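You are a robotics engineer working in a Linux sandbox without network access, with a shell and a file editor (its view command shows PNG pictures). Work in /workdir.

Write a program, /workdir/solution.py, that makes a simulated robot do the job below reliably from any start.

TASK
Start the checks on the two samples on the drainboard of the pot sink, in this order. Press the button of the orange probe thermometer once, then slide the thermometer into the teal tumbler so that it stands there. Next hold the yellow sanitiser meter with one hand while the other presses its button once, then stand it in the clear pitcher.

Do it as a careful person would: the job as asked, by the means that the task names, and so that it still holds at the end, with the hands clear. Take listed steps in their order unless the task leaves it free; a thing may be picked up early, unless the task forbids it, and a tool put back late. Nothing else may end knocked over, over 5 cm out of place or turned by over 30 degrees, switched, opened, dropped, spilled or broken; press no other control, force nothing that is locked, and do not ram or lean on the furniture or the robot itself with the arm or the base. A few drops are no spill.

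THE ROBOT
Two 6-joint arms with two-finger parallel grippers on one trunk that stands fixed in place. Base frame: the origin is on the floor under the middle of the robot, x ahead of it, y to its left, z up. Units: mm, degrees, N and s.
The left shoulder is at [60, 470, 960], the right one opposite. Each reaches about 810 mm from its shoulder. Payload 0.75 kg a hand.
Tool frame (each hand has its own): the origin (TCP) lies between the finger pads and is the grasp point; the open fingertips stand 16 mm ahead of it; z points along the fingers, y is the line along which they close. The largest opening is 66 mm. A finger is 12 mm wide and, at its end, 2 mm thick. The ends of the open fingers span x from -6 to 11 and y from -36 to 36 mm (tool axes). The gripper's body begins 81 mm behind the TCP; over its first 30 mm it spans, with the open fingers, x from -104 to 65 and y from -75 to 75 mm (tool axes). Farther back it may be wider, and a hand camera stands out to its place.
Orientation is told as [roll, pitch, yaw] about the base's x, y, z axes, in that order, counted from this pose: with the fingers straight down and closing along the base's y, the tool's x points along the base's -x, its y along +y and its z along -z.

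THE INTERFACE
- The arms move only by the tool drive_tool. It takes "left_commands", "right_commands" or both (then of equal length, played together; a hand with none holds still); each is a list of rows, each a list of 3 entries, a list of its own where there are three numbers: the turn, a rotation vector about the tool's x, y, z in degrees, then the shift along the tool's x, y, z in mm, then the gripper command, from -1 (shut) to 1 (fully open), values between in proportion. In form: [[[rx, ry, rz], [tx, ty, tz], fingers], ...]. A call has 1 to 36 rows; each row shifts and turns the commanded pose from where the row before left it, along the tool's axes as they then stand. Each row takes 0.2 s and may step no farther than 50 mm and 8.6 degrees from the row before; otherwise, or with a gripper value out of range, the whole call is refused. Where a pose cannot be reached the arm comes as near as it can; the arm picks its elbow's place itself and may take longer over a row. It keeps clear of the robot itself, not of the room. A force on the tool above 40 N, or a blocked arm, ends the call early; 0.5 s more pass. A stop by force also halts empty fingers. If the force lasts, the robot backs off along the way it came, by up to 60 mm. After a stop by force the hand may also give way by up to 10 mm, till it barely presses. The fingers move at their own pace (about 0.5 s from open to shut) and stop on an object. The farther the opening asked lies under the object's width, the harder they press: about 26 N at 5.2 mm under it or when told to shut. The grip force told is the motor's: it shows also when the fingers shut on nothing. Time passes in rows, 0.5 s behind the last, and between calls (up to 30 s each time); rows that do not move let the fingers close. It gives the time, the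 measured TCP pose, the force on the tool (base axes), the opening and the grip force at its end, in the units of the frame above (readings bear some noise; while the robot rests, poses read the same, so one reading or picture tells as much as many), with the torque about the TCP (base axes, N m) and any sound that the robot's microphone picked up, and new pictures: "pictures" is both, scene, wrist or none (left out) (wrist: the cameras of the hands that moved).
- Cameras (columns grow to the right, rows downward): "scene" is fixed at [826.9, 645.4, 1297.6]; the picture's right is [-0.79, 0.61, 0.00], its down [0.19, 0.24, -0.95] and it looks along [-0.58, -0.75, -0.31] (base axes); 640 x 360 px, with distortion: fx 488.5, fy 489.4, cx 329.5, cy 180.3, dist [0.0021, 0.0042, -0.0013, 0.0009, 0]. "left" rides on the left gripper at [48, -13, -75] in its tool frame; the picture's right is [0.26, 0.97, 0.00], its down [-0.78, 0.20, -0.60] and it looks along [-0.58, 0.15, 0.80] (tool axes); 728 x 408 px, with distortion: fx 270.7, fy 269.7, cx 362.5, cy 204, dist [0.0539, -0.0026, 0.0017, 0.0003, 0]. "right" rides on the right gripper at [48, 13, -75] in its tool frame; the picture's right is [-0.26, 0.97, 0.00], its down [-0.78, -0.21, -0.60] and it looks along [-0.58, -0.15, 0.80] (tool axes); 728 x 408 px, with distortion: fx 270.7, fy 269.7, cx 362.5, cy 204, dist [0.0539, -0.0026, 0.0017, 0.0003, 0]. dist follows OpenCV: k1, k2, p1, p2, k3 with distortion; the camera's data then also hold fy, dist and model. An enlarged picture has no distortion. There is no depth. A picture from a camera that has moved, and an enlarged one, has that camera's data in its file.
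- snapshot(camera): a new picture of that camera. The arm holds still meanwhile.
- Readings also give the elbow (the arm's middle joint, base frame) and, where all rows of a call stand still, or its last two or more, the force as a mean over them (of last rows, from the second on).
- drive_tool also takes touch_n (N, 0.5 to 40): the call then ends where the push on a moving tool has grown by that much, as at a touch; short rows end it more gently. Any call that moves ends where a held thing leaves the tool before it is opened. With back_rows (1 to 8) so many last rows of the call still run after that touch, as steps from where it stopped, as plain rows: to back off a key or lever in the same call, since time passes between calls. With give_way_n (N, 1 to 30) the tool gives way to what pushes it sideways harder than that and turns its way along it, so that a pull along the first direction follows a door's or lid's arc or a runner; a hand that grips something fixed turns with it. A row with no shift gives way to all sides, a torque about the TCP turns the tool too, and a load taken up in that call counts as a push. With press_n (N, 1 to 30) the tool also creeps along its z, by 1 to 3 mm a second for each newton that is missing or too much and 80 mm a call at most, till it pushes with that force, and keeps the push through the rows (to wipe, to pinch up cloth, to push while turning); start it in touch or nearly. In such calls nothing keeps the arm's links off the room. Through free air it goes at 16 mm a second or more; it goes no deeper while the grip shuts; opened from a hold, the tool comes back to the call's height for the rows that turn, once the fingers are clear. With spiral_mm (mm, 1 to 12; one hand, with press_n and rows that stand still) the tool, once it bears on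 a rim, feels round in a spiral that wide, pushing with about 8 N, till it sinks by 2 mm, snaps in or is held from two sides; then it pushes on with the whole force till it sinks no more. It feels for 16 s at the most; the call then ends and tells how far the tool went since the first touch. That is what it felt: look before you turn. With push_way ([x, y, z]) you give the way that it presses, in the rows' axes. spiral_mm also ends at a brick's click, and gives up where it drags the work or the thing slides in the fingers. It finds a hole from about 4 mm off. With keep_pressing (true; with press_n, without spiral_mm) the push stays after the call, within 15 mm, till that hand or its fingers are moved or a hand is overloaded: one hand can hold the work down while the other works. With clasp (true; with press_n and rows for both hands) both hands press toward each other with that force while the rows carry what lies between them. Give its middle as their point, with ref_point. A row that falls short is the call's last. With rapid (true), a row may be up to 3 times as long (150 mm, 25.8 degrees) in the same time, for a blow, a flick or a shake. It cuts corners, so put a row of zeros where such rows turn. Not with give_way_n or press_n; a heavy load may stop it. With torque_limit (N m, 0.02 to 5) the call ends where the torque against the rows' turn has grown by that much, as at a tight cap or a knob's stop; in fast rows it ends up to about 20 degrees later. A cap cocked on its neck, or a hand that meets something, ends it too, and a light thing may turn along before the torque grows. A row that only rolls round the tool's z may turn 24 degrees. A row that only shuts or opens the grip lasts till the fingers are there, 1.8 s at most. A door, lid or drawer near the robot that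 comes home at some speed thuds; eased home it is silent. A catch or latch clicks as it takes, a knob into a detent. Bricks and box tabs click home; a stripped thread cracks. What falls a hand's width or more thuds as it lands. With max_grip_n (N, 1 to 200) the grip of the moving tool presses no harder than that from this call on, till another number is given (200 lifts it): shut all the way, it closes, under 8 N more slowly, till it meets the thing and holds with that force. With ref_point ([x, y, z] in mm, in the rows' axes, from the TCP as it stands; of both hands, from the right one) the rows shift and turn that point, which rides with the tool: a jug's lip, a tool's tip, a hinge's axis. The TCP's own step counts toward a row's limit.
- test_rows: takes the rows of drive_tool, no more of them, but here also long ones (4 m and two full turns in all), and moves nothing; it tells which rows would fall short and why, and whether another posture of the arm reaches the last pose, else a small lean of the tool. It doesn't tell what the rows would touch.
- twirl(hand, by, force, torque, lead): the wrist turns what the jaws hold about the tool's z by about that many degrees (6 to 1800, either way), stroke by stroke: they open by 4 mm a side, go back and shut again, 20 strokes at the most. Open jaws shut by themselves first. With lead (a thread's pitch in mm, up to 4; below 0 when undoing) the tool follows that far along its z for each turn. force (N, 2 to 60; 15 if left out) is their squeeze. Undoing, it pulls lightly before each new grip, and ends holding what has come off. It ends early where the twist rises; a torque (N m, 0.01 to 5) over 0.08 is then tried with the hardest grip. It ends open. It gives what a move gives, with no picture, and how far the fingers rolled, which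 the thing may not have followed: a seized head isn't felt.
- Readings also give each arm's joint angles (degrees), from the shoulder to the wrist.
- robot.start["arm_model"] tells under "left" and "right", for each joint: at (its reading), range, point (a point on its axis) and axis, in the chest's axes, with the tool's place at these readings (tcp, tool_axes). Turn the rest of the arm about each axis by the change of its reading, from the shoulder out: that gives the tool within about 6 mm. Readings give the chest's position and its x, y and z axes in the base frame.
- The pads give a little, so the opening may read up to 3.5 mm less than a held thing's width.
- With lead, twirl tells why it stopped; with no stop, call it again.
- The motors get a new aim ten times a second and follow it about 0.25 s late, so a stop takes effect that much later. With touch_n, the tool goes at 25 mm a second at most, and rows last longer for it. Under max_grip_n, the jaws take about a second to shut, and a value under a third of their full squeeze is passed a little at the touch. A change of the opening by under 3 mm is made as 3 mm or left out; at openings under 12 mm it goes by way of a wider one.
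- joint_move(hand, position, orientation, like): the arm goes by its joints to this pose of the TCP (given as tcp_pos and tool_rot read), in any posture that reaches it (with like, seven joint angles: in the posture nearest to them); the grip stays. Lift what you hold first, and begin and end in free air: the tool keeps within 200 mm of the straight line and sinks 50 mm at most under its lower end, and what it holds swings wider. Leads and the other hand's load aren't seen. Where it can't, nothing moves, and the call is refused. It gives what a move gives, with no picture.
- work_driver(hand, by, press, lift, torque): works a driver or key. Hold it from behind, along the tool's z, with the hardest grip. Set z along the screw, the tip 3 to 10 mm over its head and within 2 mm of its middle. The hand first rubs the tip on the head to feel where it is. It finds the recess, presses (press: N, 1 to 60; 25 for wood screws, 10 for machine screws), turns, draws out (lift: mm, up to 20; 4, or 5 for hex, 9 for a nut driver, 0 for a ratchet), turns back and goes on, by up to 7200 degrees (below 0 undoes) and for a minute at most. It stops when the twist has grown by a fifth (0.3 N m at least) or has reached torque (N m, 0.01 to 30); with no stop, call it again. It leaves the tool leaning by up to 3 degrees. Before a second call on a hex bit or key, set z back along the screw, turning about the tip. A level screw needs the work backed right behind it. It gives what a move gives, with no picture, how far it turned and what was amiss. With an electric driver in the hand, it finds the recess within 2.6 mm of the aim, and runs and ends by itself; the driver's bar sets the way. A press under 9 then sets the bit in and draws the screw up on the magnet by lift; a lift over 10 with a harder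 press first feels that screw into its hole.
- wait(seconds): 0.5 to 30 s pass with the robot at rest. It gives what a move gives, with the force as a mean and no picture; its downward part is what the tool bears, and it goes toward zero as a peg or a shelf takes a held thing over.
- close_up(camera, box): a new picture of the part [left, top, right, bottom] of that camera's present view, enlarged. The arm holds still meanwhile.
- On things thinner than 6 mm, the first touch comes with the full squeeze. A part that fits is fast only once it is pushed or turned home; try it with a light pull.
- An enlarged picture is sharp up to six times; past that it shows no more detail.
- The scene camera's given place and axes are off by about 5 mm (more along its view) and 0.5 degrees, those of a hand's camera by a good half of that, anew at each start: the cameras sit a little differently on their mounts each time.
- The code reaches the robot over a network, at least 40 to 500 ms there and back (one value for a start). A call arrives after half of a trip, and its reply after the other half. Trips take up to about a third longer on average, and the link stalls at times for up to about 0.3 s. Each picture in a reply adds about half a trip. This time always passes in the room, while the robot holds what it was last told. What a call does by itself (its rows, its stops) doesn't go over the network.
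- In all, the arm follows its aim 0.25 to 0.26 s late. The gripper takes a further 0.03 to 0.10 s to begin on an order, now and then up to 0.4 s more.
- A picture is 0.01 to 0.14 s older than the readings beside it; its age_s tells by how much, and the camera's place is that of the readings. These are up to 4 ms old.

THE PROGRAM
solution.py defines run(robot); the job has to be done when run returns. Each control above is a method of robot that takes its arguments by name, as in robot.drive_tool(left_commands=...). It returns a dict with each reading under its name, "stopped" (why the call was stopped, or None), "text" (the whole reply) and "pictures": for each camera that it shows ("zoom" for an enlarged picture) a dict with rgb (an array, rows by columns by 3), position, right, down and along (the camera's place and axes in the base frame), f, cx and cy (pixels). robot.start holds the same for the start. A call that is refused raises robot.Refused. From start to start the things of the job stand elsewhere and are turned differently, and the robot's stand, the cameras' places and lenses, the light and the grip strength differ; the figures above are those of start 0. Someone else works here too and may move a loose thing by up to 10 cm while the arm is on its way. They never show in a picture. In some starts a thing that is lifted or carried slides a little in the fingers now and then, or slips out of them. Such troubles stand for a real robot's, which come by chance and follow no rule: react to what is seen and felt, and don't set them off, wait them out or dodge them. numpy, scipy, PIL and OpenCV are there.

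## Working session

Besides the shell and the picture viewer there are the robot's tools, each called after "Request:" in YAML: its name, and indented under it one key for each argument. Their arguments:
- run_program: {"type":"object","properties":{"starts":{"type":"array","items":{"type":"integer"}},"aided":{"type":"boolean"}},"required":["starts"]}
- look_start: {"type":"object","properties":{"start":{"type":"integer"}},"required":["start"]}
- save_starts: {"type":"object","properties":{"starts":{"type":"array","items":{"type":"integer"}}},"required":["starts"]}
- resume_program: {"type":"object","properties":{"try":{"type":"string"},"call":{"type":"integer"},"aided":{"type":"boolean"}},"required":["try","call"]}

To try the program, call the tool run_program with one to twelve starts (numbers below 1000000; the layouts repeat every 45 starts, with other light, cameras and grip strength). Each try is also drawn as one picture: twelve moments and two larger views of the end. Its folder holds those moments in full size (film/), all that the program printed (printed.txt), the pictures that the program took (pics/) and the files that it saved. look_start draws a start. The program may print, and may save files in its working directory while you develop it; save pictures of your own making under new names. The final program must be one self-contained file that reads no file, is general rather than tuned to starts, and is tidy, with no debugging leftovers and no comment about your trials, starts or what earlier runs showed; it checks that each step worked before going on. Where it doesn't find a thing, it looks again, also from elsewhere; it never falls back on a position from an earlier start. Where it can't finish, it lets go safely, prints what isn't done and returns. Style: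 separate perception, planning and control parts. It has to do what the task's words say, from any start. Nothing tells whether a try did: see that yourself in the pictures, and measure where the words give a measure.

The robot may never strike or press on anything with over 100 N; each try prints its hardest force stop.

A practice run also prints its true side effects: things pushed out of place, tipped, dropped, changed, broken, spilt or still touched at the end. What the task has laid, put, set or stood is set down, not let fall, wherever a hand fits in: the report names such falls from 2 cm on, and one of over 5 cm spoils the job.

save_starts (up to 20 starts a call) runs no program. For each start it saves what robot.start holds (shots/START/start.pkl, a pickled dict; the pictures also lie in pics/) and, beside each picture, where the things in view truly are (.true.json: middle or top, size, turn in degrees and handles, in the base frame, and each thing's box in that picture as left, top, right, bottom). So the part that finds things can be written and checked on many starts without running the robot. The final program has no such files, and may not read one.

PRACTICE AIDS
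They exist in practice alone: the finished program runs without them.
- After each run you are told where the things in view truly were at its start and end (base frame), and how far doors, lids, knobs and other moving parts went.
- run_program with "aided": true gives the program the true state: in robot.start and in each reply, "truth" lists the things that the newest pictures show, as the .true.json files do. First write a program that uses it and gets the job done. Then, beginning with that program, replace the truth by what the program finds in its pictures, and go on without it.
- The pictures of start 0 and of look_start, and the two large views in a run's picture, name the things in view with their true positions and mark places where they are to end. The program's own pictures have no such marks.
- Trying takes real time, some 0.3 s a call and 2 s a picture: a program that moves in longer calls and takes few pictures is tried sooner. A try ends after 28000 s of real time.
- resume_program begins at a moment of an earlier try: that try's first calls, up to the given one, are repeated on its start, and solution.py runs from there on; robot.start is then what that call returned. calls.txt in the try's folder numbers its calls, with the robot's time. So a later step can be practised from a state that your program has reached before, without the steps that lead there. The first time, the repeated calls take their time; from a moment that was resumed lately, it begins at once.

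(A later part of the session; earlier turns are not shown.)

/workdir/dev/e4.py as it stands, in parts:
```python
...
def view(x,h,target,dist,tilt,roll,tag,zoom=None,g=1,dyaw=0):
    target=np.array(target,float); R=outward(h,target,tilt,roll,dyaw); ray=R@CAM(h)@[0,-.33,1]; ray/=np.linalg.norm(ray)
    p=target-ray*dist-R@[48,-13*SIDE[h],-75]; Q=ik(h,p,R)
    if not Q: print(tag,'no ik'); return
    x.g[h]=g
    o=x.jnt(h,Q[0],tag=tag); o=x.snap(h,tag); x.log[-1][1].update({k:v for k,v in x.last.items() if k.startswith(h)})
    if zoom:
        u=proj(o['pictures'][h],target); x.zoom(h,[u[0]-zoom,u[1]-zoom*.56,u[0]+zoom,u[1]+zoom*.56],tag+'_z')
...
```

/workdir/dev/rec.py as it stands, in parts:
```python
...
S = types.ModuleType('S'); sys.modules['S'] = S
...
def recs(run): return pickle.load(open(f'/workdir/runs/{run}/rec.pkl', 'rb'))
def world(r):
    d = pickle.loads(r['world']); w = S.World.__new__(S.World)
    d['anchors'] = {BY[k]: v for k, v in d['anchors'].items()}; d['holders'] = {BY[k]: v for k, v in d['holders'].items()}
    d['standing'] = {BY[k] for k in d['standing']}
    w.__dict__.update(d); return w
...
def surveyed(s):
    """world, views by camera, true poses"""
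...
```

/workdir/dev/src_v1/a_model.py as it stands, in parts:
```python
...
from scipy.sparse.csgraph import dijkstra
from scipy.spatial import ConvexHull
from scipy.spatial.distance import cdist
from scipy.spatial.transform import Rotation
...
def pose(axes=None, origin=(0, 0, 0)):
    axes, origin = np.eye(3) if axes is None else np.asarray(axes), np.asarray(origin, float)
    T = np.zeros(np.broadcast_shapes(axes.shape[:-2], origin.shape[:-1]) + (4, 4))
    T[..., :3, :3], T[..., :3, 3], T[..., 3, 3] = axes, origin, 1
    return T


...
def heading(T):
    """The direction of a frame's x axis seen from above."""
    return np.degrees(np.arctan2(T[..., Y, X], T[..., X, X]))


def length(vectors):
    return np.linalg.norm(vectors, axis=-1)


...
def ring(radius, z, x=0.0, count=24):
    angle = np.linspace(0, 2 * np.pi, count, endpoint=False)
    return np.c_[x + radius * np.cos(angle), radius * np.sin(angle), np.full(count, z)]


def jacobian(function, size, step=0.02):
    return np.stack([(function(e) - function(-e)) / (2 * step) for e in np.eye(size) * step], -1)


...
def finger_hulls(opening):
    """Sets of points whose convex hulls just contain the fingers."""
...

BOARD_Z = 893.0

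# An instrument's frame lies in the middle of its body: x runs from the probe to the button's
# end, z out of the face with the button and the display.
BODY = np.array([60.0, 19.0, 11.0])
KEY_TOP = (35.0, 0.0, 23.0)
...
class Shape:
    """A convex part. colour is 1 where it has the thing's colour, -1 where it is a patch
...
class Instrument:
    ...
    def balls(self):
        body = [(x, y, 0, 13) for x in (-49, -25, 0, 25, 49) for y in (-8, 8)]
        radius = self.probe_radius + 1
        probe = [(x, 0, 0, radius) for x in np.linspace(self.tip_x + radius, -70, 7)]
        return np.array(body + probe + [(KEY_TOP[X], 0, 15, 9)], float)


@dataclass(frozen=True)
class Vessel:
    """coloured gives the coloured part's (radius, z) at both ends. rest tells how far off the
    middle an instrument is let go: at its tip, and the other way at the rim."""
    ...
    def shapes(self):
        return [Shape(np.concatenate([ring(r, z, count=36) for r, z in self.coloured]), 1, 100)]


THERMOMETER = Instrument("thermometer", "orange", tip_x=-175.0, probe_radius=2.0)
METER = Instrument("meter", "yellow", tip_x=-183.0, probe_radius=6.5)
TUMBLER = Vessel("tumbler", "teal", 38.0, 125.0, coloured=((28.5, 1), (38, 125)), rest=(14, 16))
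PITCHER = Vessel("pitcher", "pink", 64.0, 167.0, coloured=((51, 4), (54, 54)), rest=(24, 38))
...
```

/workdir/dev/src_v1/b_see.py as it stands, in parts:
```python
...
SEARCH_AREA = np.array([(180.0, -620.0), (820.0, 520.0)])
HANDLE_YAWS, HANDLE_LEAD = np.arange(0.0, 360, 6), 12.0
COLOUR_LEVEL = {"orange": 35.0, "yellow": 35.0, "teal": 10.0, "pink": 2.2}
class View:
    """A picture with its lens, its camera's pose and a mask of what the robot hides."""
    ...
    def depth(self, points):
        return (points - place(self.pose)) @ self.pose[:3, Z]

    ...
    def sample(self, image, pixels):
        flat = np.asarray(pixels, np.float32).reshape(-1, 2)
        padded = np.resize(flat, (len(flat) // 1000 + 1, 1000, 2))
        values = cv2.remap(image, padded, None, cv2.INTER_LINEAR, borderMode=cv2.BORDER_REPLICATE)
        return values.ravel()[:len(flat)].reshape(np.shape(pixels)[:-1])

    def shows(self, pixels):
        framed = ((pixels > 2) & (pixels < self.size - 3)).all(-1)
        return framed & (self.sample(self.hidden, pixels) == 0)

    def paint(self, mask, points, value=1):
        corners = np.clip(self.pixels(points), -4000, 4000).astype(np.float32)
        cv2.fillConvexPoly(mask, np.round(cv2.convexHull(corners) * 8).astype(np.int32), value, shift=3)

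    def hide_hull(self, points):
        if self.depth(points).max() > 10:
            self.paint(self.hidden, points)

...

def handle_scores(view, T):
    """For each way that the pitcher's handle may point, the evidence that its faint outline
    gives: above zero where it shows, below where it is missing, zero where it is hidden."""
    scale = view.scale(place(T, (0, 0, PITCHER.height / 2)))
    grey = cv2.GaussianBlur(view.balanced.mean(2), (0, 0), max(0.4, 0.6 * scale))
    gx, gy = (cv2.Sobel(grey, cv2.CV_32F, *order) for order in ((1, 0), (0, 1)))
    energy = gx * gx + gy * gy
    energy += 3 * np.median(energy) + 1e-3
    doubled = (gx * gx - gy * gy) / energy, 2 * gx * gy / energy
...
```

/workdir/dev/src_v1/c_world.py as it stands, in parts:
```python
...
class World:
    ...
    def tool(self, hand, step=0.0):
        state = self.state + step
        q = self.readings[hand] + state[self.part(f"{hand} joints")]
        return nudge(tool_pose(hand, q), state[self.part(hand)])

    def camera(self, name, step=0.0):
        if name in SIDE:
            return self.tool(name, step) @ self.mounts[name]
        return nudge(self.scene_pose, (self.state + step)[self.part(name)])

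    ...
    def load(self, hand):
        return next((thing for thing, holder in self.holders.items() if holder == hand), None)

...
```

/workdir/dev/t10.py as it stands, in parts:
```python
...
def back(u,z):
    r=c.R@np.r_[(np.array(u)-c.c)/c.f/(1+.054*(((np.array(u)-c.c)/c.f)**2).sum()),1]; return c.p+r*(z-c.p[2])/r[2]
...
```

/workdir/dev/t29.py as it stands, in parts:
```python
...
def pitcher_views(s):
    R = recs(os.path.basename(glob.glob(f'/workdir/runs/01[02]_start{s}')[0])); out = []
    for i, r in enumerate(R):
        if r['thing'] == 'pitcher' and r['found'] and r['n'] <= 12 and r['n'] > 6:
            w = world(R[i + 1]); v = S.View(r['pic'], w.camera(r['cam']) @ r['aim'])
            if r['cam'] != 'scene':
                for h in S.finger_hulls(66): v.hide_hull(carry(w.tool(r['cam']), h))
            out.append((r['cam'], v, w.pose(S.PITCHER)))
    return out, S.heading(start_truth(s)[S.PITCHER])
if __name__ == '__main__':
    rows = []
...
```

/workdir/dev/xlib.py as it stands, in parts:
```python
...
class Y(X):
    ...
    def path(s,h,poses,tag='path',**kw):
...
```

```bash
cd /workdir/dev; cat > t31.py <<'E'
from rec import *
import time, cv2
X, Y, Z, length, turn, shift, carry, place, grid, inverse = S.X, S.Y, S.Z, S.length, S.turn, S.shift, S.carry, S.place, S.grid, S.inverse
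BOARD_Z = 893.
BOARD_WIDTH, RIM_RADIUS, RIM_HEIGHT = 610., 12.5, 36.
def edge_evidence(view, frames, radius, span):
    points = carry(frames, np.outer(np.linspace(-span, span, 40), (1, 0, 0)))
    across = np.cross(points - place(view.pose), frames[..., None, :3, X])
    across *= (np.sign((across * frames[..., None, :3, Y]).sum(-1)) / length(across))[..., None]
    points = points + radius * across
    pixels = view.pixels(points)
    step = view.pixels(points + 3 * across) - pixels
    step *= np.maximum(1.5 / (length(step) + 1e-6), 1)[..., None]
    fall = view.sample(view.lightness, pixels - step) - view.sample(view.lightness, pixels + step)
    return (np.tanh(fall / 0.15) * view.shows(pixels) * (view.depth(points) > 50)).mean(-1)

def find_board(views, foot):
    def fit(yaw):
        R = turn(Z, yaw); x, y = carry(inverse(R), foot)[:, :2].T
        fronts = np.arange(x.min() - 200, x.min() - 6, 2.); lefts = np.arange(y.max() + 6, max(y.min() + BOARD_WIDTH + 20, y.max() + 40), 2.)
        F = R @ shift(fronts, y.mean(), BOARD_Z + RIM_HEIGHT) @ turn(Z, 90)
        front = sum(edge_evidence(v, F, RIM_RADIUS, 280) for v in views); fx = fronts[front.argmax()]
        L = R @ shift(fx + 280, lefts, BOARD_Z)
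        left = sum(edge_evidence(v, L @ shift(z=RIM_HEIGHT), RIM_RADIUS, 260) + abs(edge_evidence(v, L @ shift(y=-BOARD_WIDTH), 0, 200)) for v in views)
        return front.max() + left.max(), yaw, fx, lefts[left.argmax()], front.max(), left.max()
    coarse = max(fit(y) for y in np.arange(-60, 61, 2.))
    return max(fit(coarse[1] + d) for d in np.arange(-1.5, 1.6, 0.5))
def foot(P):
    return np.concatenate([carry(T, S.ring(t.coloured[0][0], 0, count=8) if isinstance(t, S.Vessel) else [(t.tip_x, 0, 0), (60, 19, 0), (60, -19, 0), (-60, 19, 0), (-60, -19, 0)]) for t, T in P.items()])
if __name__ == '__main__':
  out = {}
  for s in range(35):
    w, vs, TR = surveyed(s); t0 = time.time(); f = foot({t: w.pose(t) for t in S.THINGS})
    sc, yaw, fx, ly, a, b = find_board([vs[c] for c in ('scene', 'left', 'right')], f)
    B = turn(Z, yaw) @ shift(fx, ly, BOARD_Z); bias = np.mean([place(w.pose(t)) - place(TR[t]) for t in TR], 0); loc = carry(inverse(B), f); out[s] = B
    mid = place(B, (0, -300, 0)) - bias; lm = place(B, (200, 0, 0)) - bias
    print(f'{s:2d} y{yaw:5.1f} f{mid[0]:4.0f} l{lm[1]:4.0f} ({a:.1f} {b:.1f}) gaps {loc[:,0].min():3.0f} {-loc[:,1].max():3.0f} {loc[:,1].min()+610:3.0f}', end=' | ' if s % 2 == 0 else '\n')
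  print(time.time() - t0); pickle.dump(out, open('boards.pkl', 'wb'))
E
python3 t31.py
```

```text
 0 y -2.0 f 247 l 301 (1.0 3.2) gaps  46  68  16 |  1 y  0.5 f 302 l 400 (1.7 3.8) gaps  64  38  40
 2 y  0.5 f 252 l 201 (1.8 3.6) gaps  64  78  35 |  3 y 44.5 f 387 l 322 (2.1 2.3) gaps  32 112  25
 4 y  0.5 f 251 l 399 (1.7 3.1) gaps  20 122  19 |  5 y  1.0 f 300 l 347 (1.8 3.1) gaps  48  24  51
 6 y -0.5 f 253 l 405 (1.8 3.4) gaps  28  56  73 |  7 y  0.0 f 251 l 304 (1.9 3.7) gaps  76  84  32
 8 y  0.5 f 250 l 401 (1.8 2.6) gaps  76  36  45 |  9 y  0.0 f 251 l 197 (1.9 3.3) gaps  46  66  60
10 y  0.0 f 350 l 299 (1.9 4.0) gaps  64  36  36 | 11 y  0.0 f 252 l 298 (1.7 3.6) gaps  74  42  35
12 y  0.5 f 249 l 299 (1.7 3.3) gaps  30  38  80 | 13 y  0.0 f 249 l 302 (1.7 3.4) gaps 130  42  48
14 y -0.5 f 249 l 202 (1.6 3.9) gaps  52  32  47 | 15 y  1.5 f 249 l 398 (1.4 3.4) gaps  30 174  11
16 y  0.5 f 299 l 349 (1.9 3.9) gaps  40  42  16 | 17 y  1.5 f 252 l 347 (1.3 3.0) gaps  38  18  32
18 y  1.5 f 298 l 445 (1.5 4.1) gaps  32 130  93 | 19 y -0.5 f 303 l 352 (1.6 3.8) gaps  92  74  38
20 y  0.5 f 301 l 352 (1.7 3.5) gaps  30  42  16 | 21 y  0.0 f 249 l 199 (1.6 3.5) gaps  80  24  32
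22 y  0.5 f 301 l 351 (1.8 3.5) gaps  66  46  91 | 23 y -1.0 f 253 l 350 (1.5 2.5) gaps  26 176  57
24 y  0.5 f 249 l 304 (1.8 4.0) gaps  38  34   8 | 25 y  0.0 f 297 l 343 (1.4 3.1) gaps  30  72  80
26 y  0.0 f 350 l 399 (1.6 2.9) gaps  44  26  45 | 27 y  0.5 f 250 l 201 (1.7 3.4) gaps  78  38   6
28 y -0.5 f 300 l 304 (1.8 3.5) gaps  62  62  75 | 29 y  0.0 f 251 l 301 (1.7 3.2) gaps  22  92  36
30 y  0.0 f 250 l 304 (1.7 3.5) gaps  26  90   0 | 31 y  0.5 f 250 l 399 (1.7 3.3) gaps  34 130  31
32 y  0.0 f 252 l 397 (1.4 2.8) gaps  86  30  31 | 33 y  0.0 f 249 l 299 (1.7 3.8) gaps  40  48  76
34 y  1.0 f 250 l 398 (1.8 4.1) gaps  28 106  18 | 0.6479005813598633
```

```bash
cd /workdir/dev; cat > t32.py <<'E'
from t31 import *
B = pickle.load(open('boards.pkl', 'rb')); ims = []
for run, s, th in (('012_start17', 17, 'thermometer'), ('010_start4', 4, 'meter'), ('010_start6', 6, 'meter'), ('012_start12', 12, 'tumbler')):
    R = [r for r in recs(run) if r['thing'] == th and r['cam'] != 'scene' and r['n'] > 14]; r = R[1 if len(R) > 1 else 0]
    w = world(r); v = S.View(r['pic'], w.camera(r['cam'])); im = r['pic']['rgb'].copy()
    for F in (B[s] @ shift(0, -300, 36) @ turn(Z, 90), B[s] @ shift(300, 0, 36)):
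        P = carry(F, np.outer(np.linspace(-300, 300, 41), (1, 0, 0))); a = np.cross(P - place(v.pose), F[:3, X]); a /= length(a)[:, None]
        for Q, c in ((P + 12.5 * a, (255, 0, 0)), (P - 12.5 * a, (255, 0, 0)), (P - (0, 0, 36), (0, 0, 255))):
            for p in v.pixels(Q[v.depth(Q) > 30]): cv2.circle(im, tuple(np.clip(p, -999, 1999).astype(int).tolist()), 2, c, -1)
    ims.append(im)
cv2.imwrite('m.png', np.vstack([np.hstack(ims[:2]), np.hstack(ims[2:])])[..., ::-1])
E
python3 t32.py
```

```text
(no output)
```

View /workdir/dev/m.png

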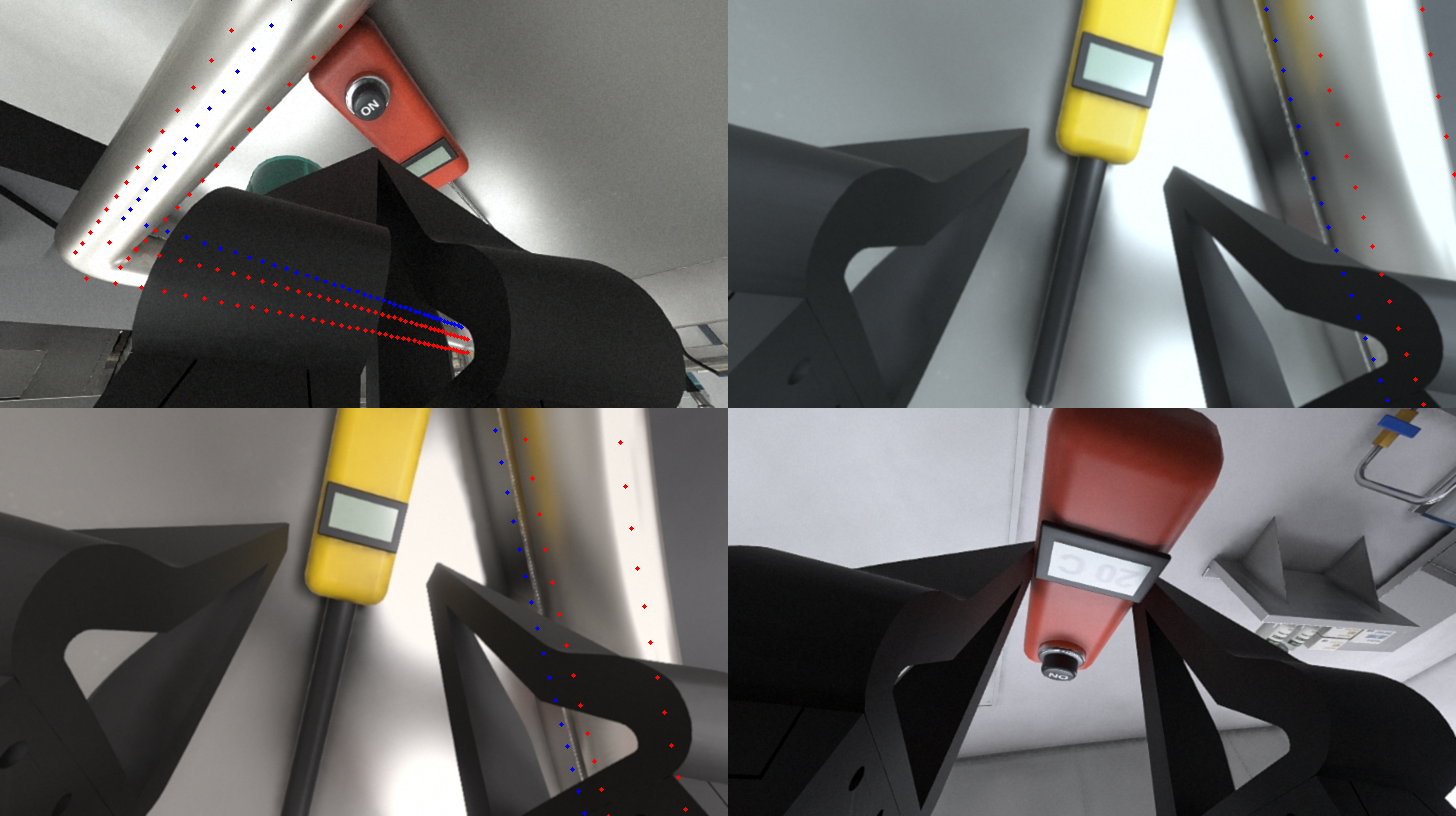

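```bash
cd /workdir/dev; cat > t33.py <<'E'
from t31 import *
B = pickle.load(open('boards.pkl', 'rb')); import os
rs, zs = (13, 16, 19, 22, 25), (20, 24, 28, 32, 36, 40); tot = np.zeros((5, 6)); df = []
for s in (2, 4, 6, 7, 9, 10, 12, 14, 15, 16, 11, 13, 17):
    R = recs(os.path.basename(glob.glob(f'/workdir/runs/01[02]_start{s}')[0])); seen = {r['n']: r for r in R if r['n'] > 10 and r['cam'] != 'scene'}
    vs = [surveyed(s)[1]['scene']]
    for r in seen.values():
        w = world(r); v = S.View(r['pic'], w.camera(r['cam'])); vs.append(v)
        for h in S.finger_hulls(w.openings[r['cam']]): v.hide_hull(carry(w.tool(r['cam']), h))
    a = np.arange(-20, 21, 1.); d = np.zeros((5, 6, 2))
    for i, r in enumerate(rs):
        for j, z in enumerate(zs):
            fo = sum(edge_evidence(v, B[s] @ shift(a, -300, z) @ turn(Z, 90), r, 280) for v in vs); lo = sum(edge_evidence(v, B[s] @ shift(280, a, z), r, 260) for v in vs)
            tot[i, j] += fo.max() + lo.max(); d[i, j] = a[fo.argmax()], a[lo.argmax()]
    df.append(d)
print(tot); m = np.median(df, 0); print(m[..., 0]); print(m[..., 1])
E
python3 t33.py
```

```text
[[ 58.3  71.2  84.7 100.8 108.4 104.3]
 [ 65.8  76.4  90.8 104.9 107.9  99.5]
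 [ 71.3  82.2  97.  106.9 104.9  94.6]
 [ 76.2  88.2 101.4 106.4 100.6  88.8]
 [ 80.8  92.8 103.1 103.9  95.8  82.5]]
[[-3. -1. -1.  0.  2.  2.]
 [ 0.  2.  2.  4.  5.  5.]
 [ 4.  5.  5.  8.  9.  9.]
 [ 7.  7.  9. 11. 11. 12.]
 [11. 10. 13. 14. 14. 15.]]
[[ 20.  15.   8.   5.   1.  -2.]
 [ 19.   9.   3.  -1.  -2.  -6.]
 [ 13.   4.  -2.  -4.  -7.  -8.]
 [  4.   0.  -4.  -8. -11. -13.]
 [ -1.  -5. -10. -12. -15. -16.]]
```

```bash
cd /workdir/dev; cat > t34.py <<'E'
from t31 import *
u, z = np.meshgrid(np.arange(-100, 150, 0.5), np.arange(190, -10, -0.5)); P = np.stack([u, 0 * u, z], -1).reshape(-1, 3); ims = []
for cam in ('zoom', 'right', 'left'):
  acc, n = 0, 0; acc2 = 0
  for s in range(35):
    w, vs, TR = surveyed(s); v = vs[cam]; T = shift(*place(w.pose(S.PITCHER))) @ turn(Z, S.heading(TR[S.PITCHER]))
    sight = place(inverse(T), place(v.pose)) - (90, 0, 90); sight /= length(sight)
    if abs(sight[1]) < (0.6 if cam == 'zoom' else 0.35): continue
    px = v.pixels(carry(T, P)); ok = v.shows(px).reshape(u.shape)
    g = cv2.GaussianBlur(v.sample(np.log(v.rgb.astype(np.float32).mean(2) + 20), px).reshape(u.shape), (0, 0), 2)
    e = np.hypot(cv2.Sobel(g, -1, 1, 0), cv2.Sobel(g, -1, 0, 1)); acc = acc + np.tanh(e / 0.04) * ok; n = n + ok; acc2 = acc2 + np.tanh((g - cv2.GaussianBlur(g, (0, 0), 25)) / 0.05) * ok
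  col = []
  for a in (acc / np.maximum(n, 1) * 300, 128 + acc2 / np.maximum(n, 1) * 200):
    im = cv2.cvtColor(a.clip(0, 255).astype(np.uint8), cv2.COLOR_GRAY2BGR)
    for p in S.HANDLE: cv2.circle(im, (int((p[0] + 100) * 2), int((190 - p[2]) * 2)), 2, (0, 0, 255), -1)
    col.append(im)
  ims.append(np.vstack(col)); print(cam, n.max())
cv2.imwrite('m.png', np.hstack(ims))
E
python3 t34.py
```

```text
zoom 24
right 29
left 26
```

View /workdir/dev/m.png

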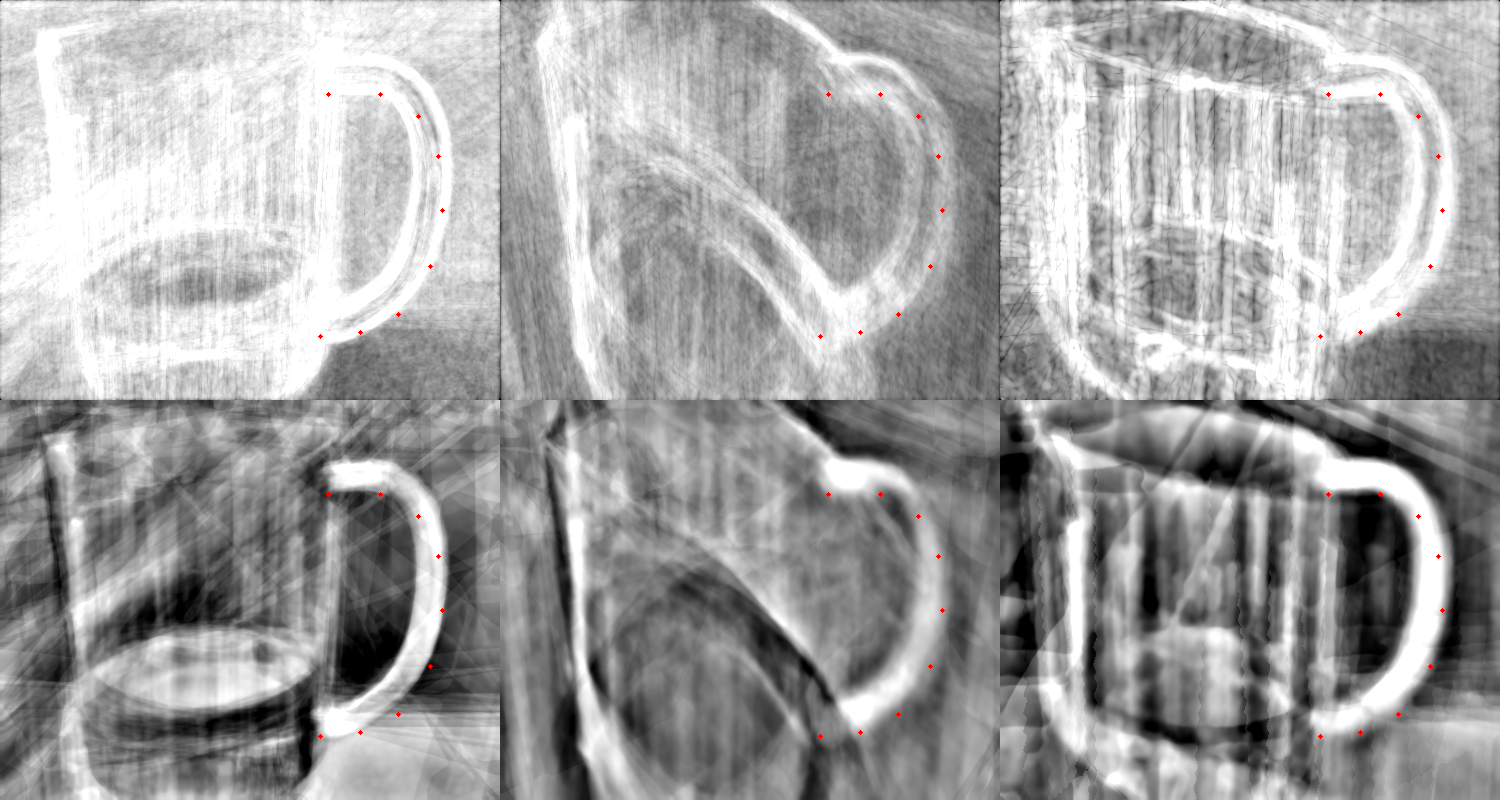

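```bash
cd /workdir/dev; cat > t35.py <<'E'
from t31 import *
HANDLE = np.array([(65, 0, 152), (90, 0, 153), (103, 0, 146), (112, 0, 132), (116, 0, 112), (115, 0, 90), (110, 0, 67), (100, 0, 49), (86, 0, 35), (64, 0, 28)], float)
YAWS = np.arange(0., 360, 4); PITCHER = S.PITCHER; ring = S.ring
def scores(view, T, R=7.5, inn=2.5, out=2.5, sat=0.04, bias=0.2, cover=True, mode='min', shifts=(-3, 0, 3)):
    scale = view.scale(place(T, (0, 0, 90)))
    covered = view.hidden.copy()
    if cover: view.paint(covered, carry(T, np.r_[ring(50, 0), ring(66, 167)]))
    knots = np.linspace(0.3, len(HANDLE) - 1.3, 40)
    line = carry(T @ turn(Z, YAWS), np.stack([np.interp(knots, range(len(HANDLE)), c) for c in HANDLE.T], -1))
    middle = view.pixels(line); along = np.gradient(middle, axis=1)
    normals = along[..., ::-1] * (1, -1) / (length(along)[..., None] + 1e-6) * (view.focal[0] / np.maximum(view.depth(line), 20))[..., None]
    weights = np.minimum(length(along) / (4 * scale), 1) * view.shows(middle) * (view.sample(covered, middle) == 0)
    img = cv2.GaussianBlur(view.lightness, (0, 0), max(0.3, scale)); res = []
    for moved in np.c_[tuple(grid(shifts, shifts))] * scale:
        f = [view.sample(img, middle + moved + s * (R - inn) * normals) - view.sample(img, middle + moved + s * (R + out) * normals) for s in (-1, 1)]
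        f = np.tanh(np.array(f) / sat)
        e = f.min(0) if mode == 'min' else f.mean(0)
        res.append((weights * (e - bias)).sum(1))
    return np.max(res, 0)
DATA = []
for s in range(35):
    w, vs, TR = surveyed(s); T = shift(*place(w.pose(PITCHER)))
    for c, v in vs.items():
        for t in (S.TUMBLER, S.METER, S.THERMOMETER):
            if v.depth(place(w.pose(t))) < v.depth(place(T)) + 60:
                for sh in t.shapes: v.hide_hull(carry(w.pose(t), sh.points))
    DATA.append((vs, T, S.heading(TR[PITCHER])))
def evaluate(cams=('zoom', 'left', 'right'), show=False, **k):
    lead, err = [], []
    for vs, T, yaw in DATA:
        sc = sum(scores(vs[c], T, **k) for c in cams); d = abs((YAWS - yaw + 180) % 360 - 180)
        lead.append(sc[d <= 8].max() - sc[d > 20].max()); err.append(d[sc.argmax()])
    lead = np.array(lead); print(cams, k, 'wrong', (lead < 0).sum(), 'low', np.sort(lead)[:6].round().astype(int), 'med', np.median(lead).round(), 'err', np.sort(err)[-4:].round())
    if show: print(lead.round().astype(int))
if __name__ == '__main__':
    evaluate(show=True); evaluate(mode='mean'); evaluate(bias=0.); evaluate(bias=-0.2); evaluate(cover=False); evaluate(cover=False, mode='mean'); evaluate(sat=0.02); evaluate(sat=0.08, bias=0); evaluate(inn=4, out=4, bias=0); evaluate(inn=7.5, out=4, bias=0); evaluate(shifts=(0,), bias=0)
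    for c in ('scene', 'zoom', 'left', 'right'): evaluate((c,), bias=0)
E
python3 t35.py
```

```text
('zoom', 'left', 'right') {} wrong 6 low [-19 -14 -13 -10  -8  -7] med 16.0 err [ 92. 104. 176. 177.]
[ 21  38  -8  -7  25  25  48 -19  16  25  40  25   6   0  23  31   2   0 -14  48  35  15   5 -10  15   9  18   7  31  31  10  20 -13   6  42]
('zoom', 'left', 'right') {'mode': 'mean'} wrong 4 low [-8 -4 -1  0  3  8] med 22.0 err [ 10.  84.  85. 115.]
('zoom', 'left', 'right') {'bias': 0.0} wrong 6 low [-11  -8  -2  -1   0   0] med 25.0 err [ 71.  88.  96. 104.]
('zoom', 'left', 'right') {'bias': -0.2} wrong 3 low [-14 -11  -7   1   2   6] med 31.0 err [10. 28. 71. 85.]
('zoom', 'left', 'right') {'cover': False} wrong 4 low [-13 -12  -4   0   5   5] med 26.0 err [27. 44. 76. 92.]
('zoom', 'left', 'right') {'cover': False, 'mode': 'mean'} wrong 2 low [-3 -3  5  7  8 10] med 24.0 err [  4.   6. 119. 152.]
('zoom', 'left', 'right') {'sat': 0.02} wrong 7 low [-21 -13 -13 -11  -8  -6] med 19.0 err [ 96. 104. 176. 177.]
('zoom', 'left', 'right') {'sat': 0.08, 'bias': 0} wrong 6 low [-10  -8  -3  -1   0   0] med 21.0 err [ 88.  96. 104. 172.]
('zoom', 'left', 'right') {'inn': 4, 'out': 4, 'bias': 0} wrong 7 low [-14  -8  -5  -5  -3  -1] med 29.0 err [ 96. 104. 143. 161.]
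('zoom', 'left', 'right') {'inn': 7.5, 'out': 4, 'bias': 0} wrong 5 low [-17 -14 -12  -8  -1   0] med 35.0 err [ 92.  96. 104. 169.]
('zoom', 'left', 'right') {'shifts': (0,), 'bias': 0} wrong 11 low [-19 -16 -12  -8  -8  -7] med 18.0 err [158. 165. 168. 177.]
('scene',) {'bias': 0} wrong 12 low [-25 -10  -9  -7  -7  -7] med 7.0 err [117. 119. 122. 165.]
('zoom',) {'bias': 0} wrong 11 low [-21  -7  -7  -7  -5  -5] med 8.0 err [122. 131. 132. 165.]
('left',) {'bias': 0} wrong 8 low [-10  -9  -6  -3  -2  -1] med 2.0 err [108. 148. 148. 177.]
('right',) {'bias': 0} wrong 14 low [-11  -9  -7  -7  -6  -6] med 1.0 err [152. 158. 170. 175.]
```

```bash
cd /workdir/dev; cat > t36.py <<'E'
from t35 import *
for k in (dict(bias=0.1), dict(bias=0), dict(bias=-0.1), dict(bias=0., sat=0.025), dict(bias=0.05, sat=0.06), dict(bias=0.1, shifts=(-4.5,-1.5,1.5,4.5)), dict(bias=0.1, inn=4, out=3), dict(bias=0.1, inn=2, out=2), dict(bias=0.1, R=8.5), dict(bias=0.1, shifts=(-2,2))):
    evaluate(cover=False, mode='mean', **k)
evaluate(('scene', 'zoom', 'left', 'right'), cover=False, mode='mean', bias=0.1, show=True)
evaluate(cover=False, bias=-0.2);evaluate(cover=False, bias=-0.1)
E
python3 t36.py | cut -c26-
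```

```text
 {'cover': False, 'mode': 'mean', 'bias': 0.1} wrong 2 low [-3 -2  5  7  8  9] med 25.0 err [  4.   6. 119. 152.]
 {'cover': False, 'mode': 'mean', 'bias': 0} wrong 2 low [-3 -1  3  6  8  9] med 26.0 err [  4.   6. 119. 152.]
 {'cover': False, 'mode': 'mean', 'bias': -0.1} wrong 1 low [-3  0  1  5  5  6] med 27.0 err [  4.   4.   6. 152.]
 {'cover': False, 'mode': 'mean', 'bias': 0.0, 'sat': 0.025} wrong 2 low [-6  0  5  7  9  9] med 26.0 err [  4.   6. 119. 152.]
 {'cover': False, 'mode': 'mean', 'bias': 0.05, 'sat': 0.06} wrong 2 low [-3 -1  2  6  6  7] med 24.0 err [  4.   6.  84. 119.]
 {'cover': False, 'mode': 'mean', 'bias': 0.1, 'shifts': (-4.5, -1.5, 1.5, 4.5)} wrong 2 low [-1 -1  3  5  6  7] med 23.0 err [  6.   6. 119. 152.]
 {'cover': False, 'mode': 'mean', 'bias': 0.1, 'inn': 4, 'out': 3} wrong 3 low [-4 -3 -3  3  7  8] med 26.0 err [  6.  96. 119. 152.]
 {'cover': False, 'mode': 'mean', 'bias': 0.1, 'inn': 2, 'out': 2} wrong 2 low [-2  0  4  8  8  8] med 25.0 err [  4.   6.  84. 119.]
 {'cover': False, 'mode': 'mean', 'bias': 0.1, 'R': 8.5} wrong 2 low [-1 -1  3  4  5  6] med 21.0 err [  4.   6. 152. 179.]
 {'cover': False, 'mode': 'mean', 'bias': 0.1, 'shifts': (-2, 2)} wrong 1 low [-4  2  5  5  7  9] med 27.0 err [  4.   4.   6. 152.]
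 'right') {'cover': False, 'mode': 'mean', 'bias': 0.1} wrong 3 low [-14  -6  -5   3   5   8] med 36.0 err [  6.  65. 119. 152.]
 62  -5  32  54  44  42  25  14  40  50  -6   3 -14  80  65  51  17   5  41  30  25  16  56  43  38  45   8  32  55]
 {'cover': False, 'bias': -0.2} wrong 2 low [-12 -10   1   5   8   9] med 33.0 err [ 4.  6. 27. 44.]
 {'cover': False, 'bias': -0.1} wrong 2 low [-12 -10   3   3   9   9] med 32.0 err [ 4.  6. 27. 44.]
```

```bash
cd /workdir; grep -h "TROUBLE" runs/01[02]_*/dev.txt | sed 's/^\[[0-9 ]*\] //' | sed 's/[0-9]\+/N/g; s/left\|right/H/' | cut -c1-220 | sort | uniq -c | sort -rn | head -20
python3 - <<'E'
import re
p='/workdir/dev/src/a_model.py'; s=open(p).read()
s=s.replace('''BOARD_Z = 893.0

''','''# The board's frame lies in its front left corner, under the middle of its rolled rims; x runs to
# the back and y to the left. The sink begins at its right edge, and other things stand at its back.
BOARD_Z, BOARD_WIDTH, FREE_DEPTH = 893.0, 605.0, 360.0
RIM_HEIGHT, RIM_RADIUS = 32.0, 19.0

''')
s=re.sub(r'HANDLE = np.array\(.*?\nSPOUT = [^\n]*\n', '''HANDLE = np.array([(65, 0, 152), (90, 0, 153), (103, 0, 146), (112, 0, 132), (116, 0, 112),
                   (115, 0, 90), (110, 0, 67), (100, 0, 49), (86, 0, 35), (64, 0, 28)], float)
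HANDLE_RADIUS = 7.5
SPOUT = (-70.0, 0.0, 165.0)
''', s, flags=re.S)
s=s.replace('''def length(vectors):''','''def roll_toward(direction, step=90):
    """The turn about x, in whole steps, that brings the z axis nearest to a direction."""
    return step * np.round(np.degrees(np.arctan2(-direction[Y], direction[Z])) / step)


def length(vectors):''')
s=s.replace('''def jacobian(function''','''def resample(line, count):
    knots = np.linspace(0, len(line) - 1, count)
    return np.stack([np.interp(knots, range(len(line)), column) for column in np.transpose(line)], -1)


def jacobian(function''')
s=s.replace('''        return np.array(body + probe + [(KEY_TOP[X], 0, 15, 9)], float)
''','''        return np.array(body + probe + [(KEY_TOP[X], 0, 15, 9)], float)

    @cached_property
    def footprint(self):
        return np.array([(self.tip_x, 0, 0)] + [BODY * (x, y, 0) for x in (-1, 1) for y in (-1, 1)])
''')
s=s.replace('''        return [Shape(np.concatenate([ring(r, z, count=36) for r, z in self.coloured]), 1, 100)]
''','''        return [Shape(np.concatenate([ring(r, z, count=36) for r, z in self.coloured]), 1, 100)]

    @cached_property
    def footprint(self):
        return ring(self.coloured[0][0], 0, count=8)
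''')
s=s.replace("from scipy.spatial import ConvexHull\n","")
open(p,'w').write(s)

p='/workdir/dev/src/b_see.py'; s=open(p).read()
s=s.replace("HANDLE_YAWS, HANDLE_LEAD = np.arange(0.0, 360, 6), 12.0","HANDLE_YAWS = np.arange(0.0, 360, 5)")
s=s[:s.index('def handle_scores')]+'''# --- Colourless things: the board's rims and the pitcher's handle ---

def tube_edge(view, lines, radius, contrast):
    """For each line of points, how clearly the picture grows darker at the outline on the left
    of a tube along it: from -1 to 1, and zero where the tube is hidden or seen end-on."""
    sight, along = lines - place(view.pose), np.gradient(lines, axis=-2)
    left = np.cross(along, sight) / (length(along) * length(sight))[..., None]
    weights = length(left)
    left /= weights[..., None] + 1e-9
    pixels = view.pixels(lines + radius * left)
    step = view.pixels(lines + (radius + 2.5) * left) - pixels
    step *= np.maximum(1.5 / (length(step) + 1e-6), 1)[..., None]
    fall = view.sample(view.lightness, pixels - step) - view.sample(view.lightness, pixels + step)
    return (np.tanh(fall / contrast) * weights * view.shows(pixels) * (view.depth(lines) > 50)).mean(-1)


def light_tube(view, lines, radius):
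    """How clearly a tube that is lighter than its background runs along each line, or near it."""
    slips = np.c_[tuple(grid((-2, 2), (-2, 2), (0,)))] @ view.pose[:3, :3].T
    return np.max([tube_edge(view, lines + slip, radius, 0.04)
                   + tube_edge(view, lines[..., ::-1, :] + slip, radius, 0.04) for slip in slips], 0) / 2


def handle_scores(view, T):
    """The evidence for each way that the handle of the pitcher at T may point."""
    return light_tube(view, carry(T @ turn(Z, HANDLE_YAWS), resample(HANDLE, 40)), HANDLE_RADIUS)


def find_board(views, footprints):
    """The board's frame, from the outer sides of its rims and the sink's edge, which enclose
    the footprints of the things on it."""

    def evidence(frames, start, end, radius):
        lines = carry(frames, resample([start, end], 40))
        return np.array([tube_edge(view, lines, radius, 0.15) for view in views])

    def fit(yaw):
        x, y, _ = carry(turn(Z, -yaw), footprints).T
        frames = turn(Z, yaw) @ shift(x.min() - np.arange(10, 200, 2), y.mean(), BOARD_Z)
        front = evidence(frames, (0, -280, RIM_HEIGHT), (0, 280, RIM_HEIGHT), RIM_RADIUS).sum(0)
        gaps = np.arange(4, max(BOARD_WIDTH + 20 - np.ptp(y), 40), 2)
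        frames = frames[front.argmax()] @ shift(y=y.max() - y.mean() + gaps)
        sides = (evidence(frames, (20, 0, RIM_HEIGHT), (540, 0, RIM_HEIGHT), RIM_RADIUS)
                 + abs(evidence(frames, (80, -BOARD_WIDTH, 0), (480, -BOARD_WIDTH, 0), 0))).sum(0)
        return front.max() + sides.max(), frames[sides.argmax()]

    rough = max(np.arange(-60.0, 61, 2), key=lambda yaw: fit(yaw)[0])
    return max((fit(rough + more) for more in np.arange(-1.5, 1.6, 0.5)), key=lambda found: found[0])[1]

'''
open(p,'w').write(s)
E
cd dev; cat > t37.py <<'E'
from rec import *
place, shift = S.place, S.shift
out = {}; lead = []; err = []
for s in range(35):
    w, vs, TR = surveyed(s); f = np.concatenate([S.carry(w.pose(t), t.footprint) for t in S.THINGS])
    B = S.find_board([vs[c] for c in ('scene', 'left', 'right')], f); out[s] = B; bias = np.mean([place(w.pose(t)) - place(TR[t]) for t in TR], 0)
    print(f"{s}:{S.heading(B):.1f} {(place(B, (0, -300, 0)) - bias)[0]:.0f} {(place(B, (200, 0, 0)) - bias)[1]:.0f}", end=' | ')
    T = shift(*place(w.pose(S.PITCHER)))
    for c, v in vs.items():
        for t in (S.TUMBLER, S.METER, S.THERMOMETER):
            if v.depth(place(w.pose(t))) < v.depth(place(T)) + 60:
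                for sh in t.shapes: v.hide_hull(S.carry(w.pose(t), sh.points))
    sc = sum(S.handle_scores(vs[c], T) for c in ('zoom', 'left', 'right')); d = abs((S.HANDLE_YAWS - S.heading(TR[S.PITCHER]) + 180) % 360 - 180)
    lead.append(sc[d <= 8].max() - sc[d > 20].max()); err.append(d[sc.argmax()])
print(); print((100 * np.array(lead)).round().astype(int)); print(np.array(err).round().astype(int)); pickle.dump(out, open('boards.pkl', 'wb'))
E
python3 t37.py
```

```text
     14 TROUBLE the H arm stopped: stopped in row N (left hand): the force on the tool passed its limit at N N (the readings are from after the stop); the commanded pose is now the measured one
     11 TROUBLE out of the H arm's reach
     11 TROUBLE no hand gets at the thermometer
      8 TROUBLE the H arm stopped: stopped in row N (left hand): the held thing left the tool; the commanded pose is now the measured one
      3 TROUBLE the thermometer's button did not click
      3 TROUBLE the H hand does not see the meter
      3 TROUBLE the H arm stopped: stopped in row N (right hand): the held thing left the tool; the commanded pose is now the measured one
      2 TROUBLE the H hand does not see the thermometer
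      1 TROUBLE the meter is not where it was
      1 TROUBLE the H hand's grip on the meter is bad
      1 TROUBLE the H hand does not hold the meter
0:-0.5 260 292 | 1:0.5 308 394 | 2:0.5 258 193 | 3:44.5 396 322 | 4:0.5 257 393 | 5:1.0 306 341 | 6:0.0 256 392 | 7:-0.5 255 299 | 8:0.0 256 394 | 9:0.5 257 189 | 10:0.0 360 293 | 11:0.0 258 292 | 12:0.5 255 289 | 13:0.0 257 298 | 14:0.0 257 196 | 15:1.5 255 392 | 16:0.5 307 343 | 17:0.0 256 339 | 18:1.0 305 441 | 19:0.0 309 347 | 20:0.5 309 342 | 21:0.5 257 189 | 22:1.0 307 342 | 23:-0.5 257 345 | 24:0.5 255 298 | 25:0.0 305 337 | 26:0.5 358 392 | 27:0.5 256 191 | 28:0.0 305 299 | 29:0.5 258 294 | 30:0.0 256 294 | 31:1.0 256 393 | 32:0.0 258 391 | 33:0.0 257 293 | 34:1.0 256 392 | 
[ 67 132   8  36 101  61 160 -19  92  57 105  62  16  39  59  97  23  27   7 139 133  70  49  -4  76  58  53  17 103  69  65  83  29  48 126]
[  0   1   5   1   0   0   0 150   5   1   2   5   5   0   2   0   1   2   0   2   2   0   1  99   5   0   2   0   0   0   0   2   1   2   0]
```

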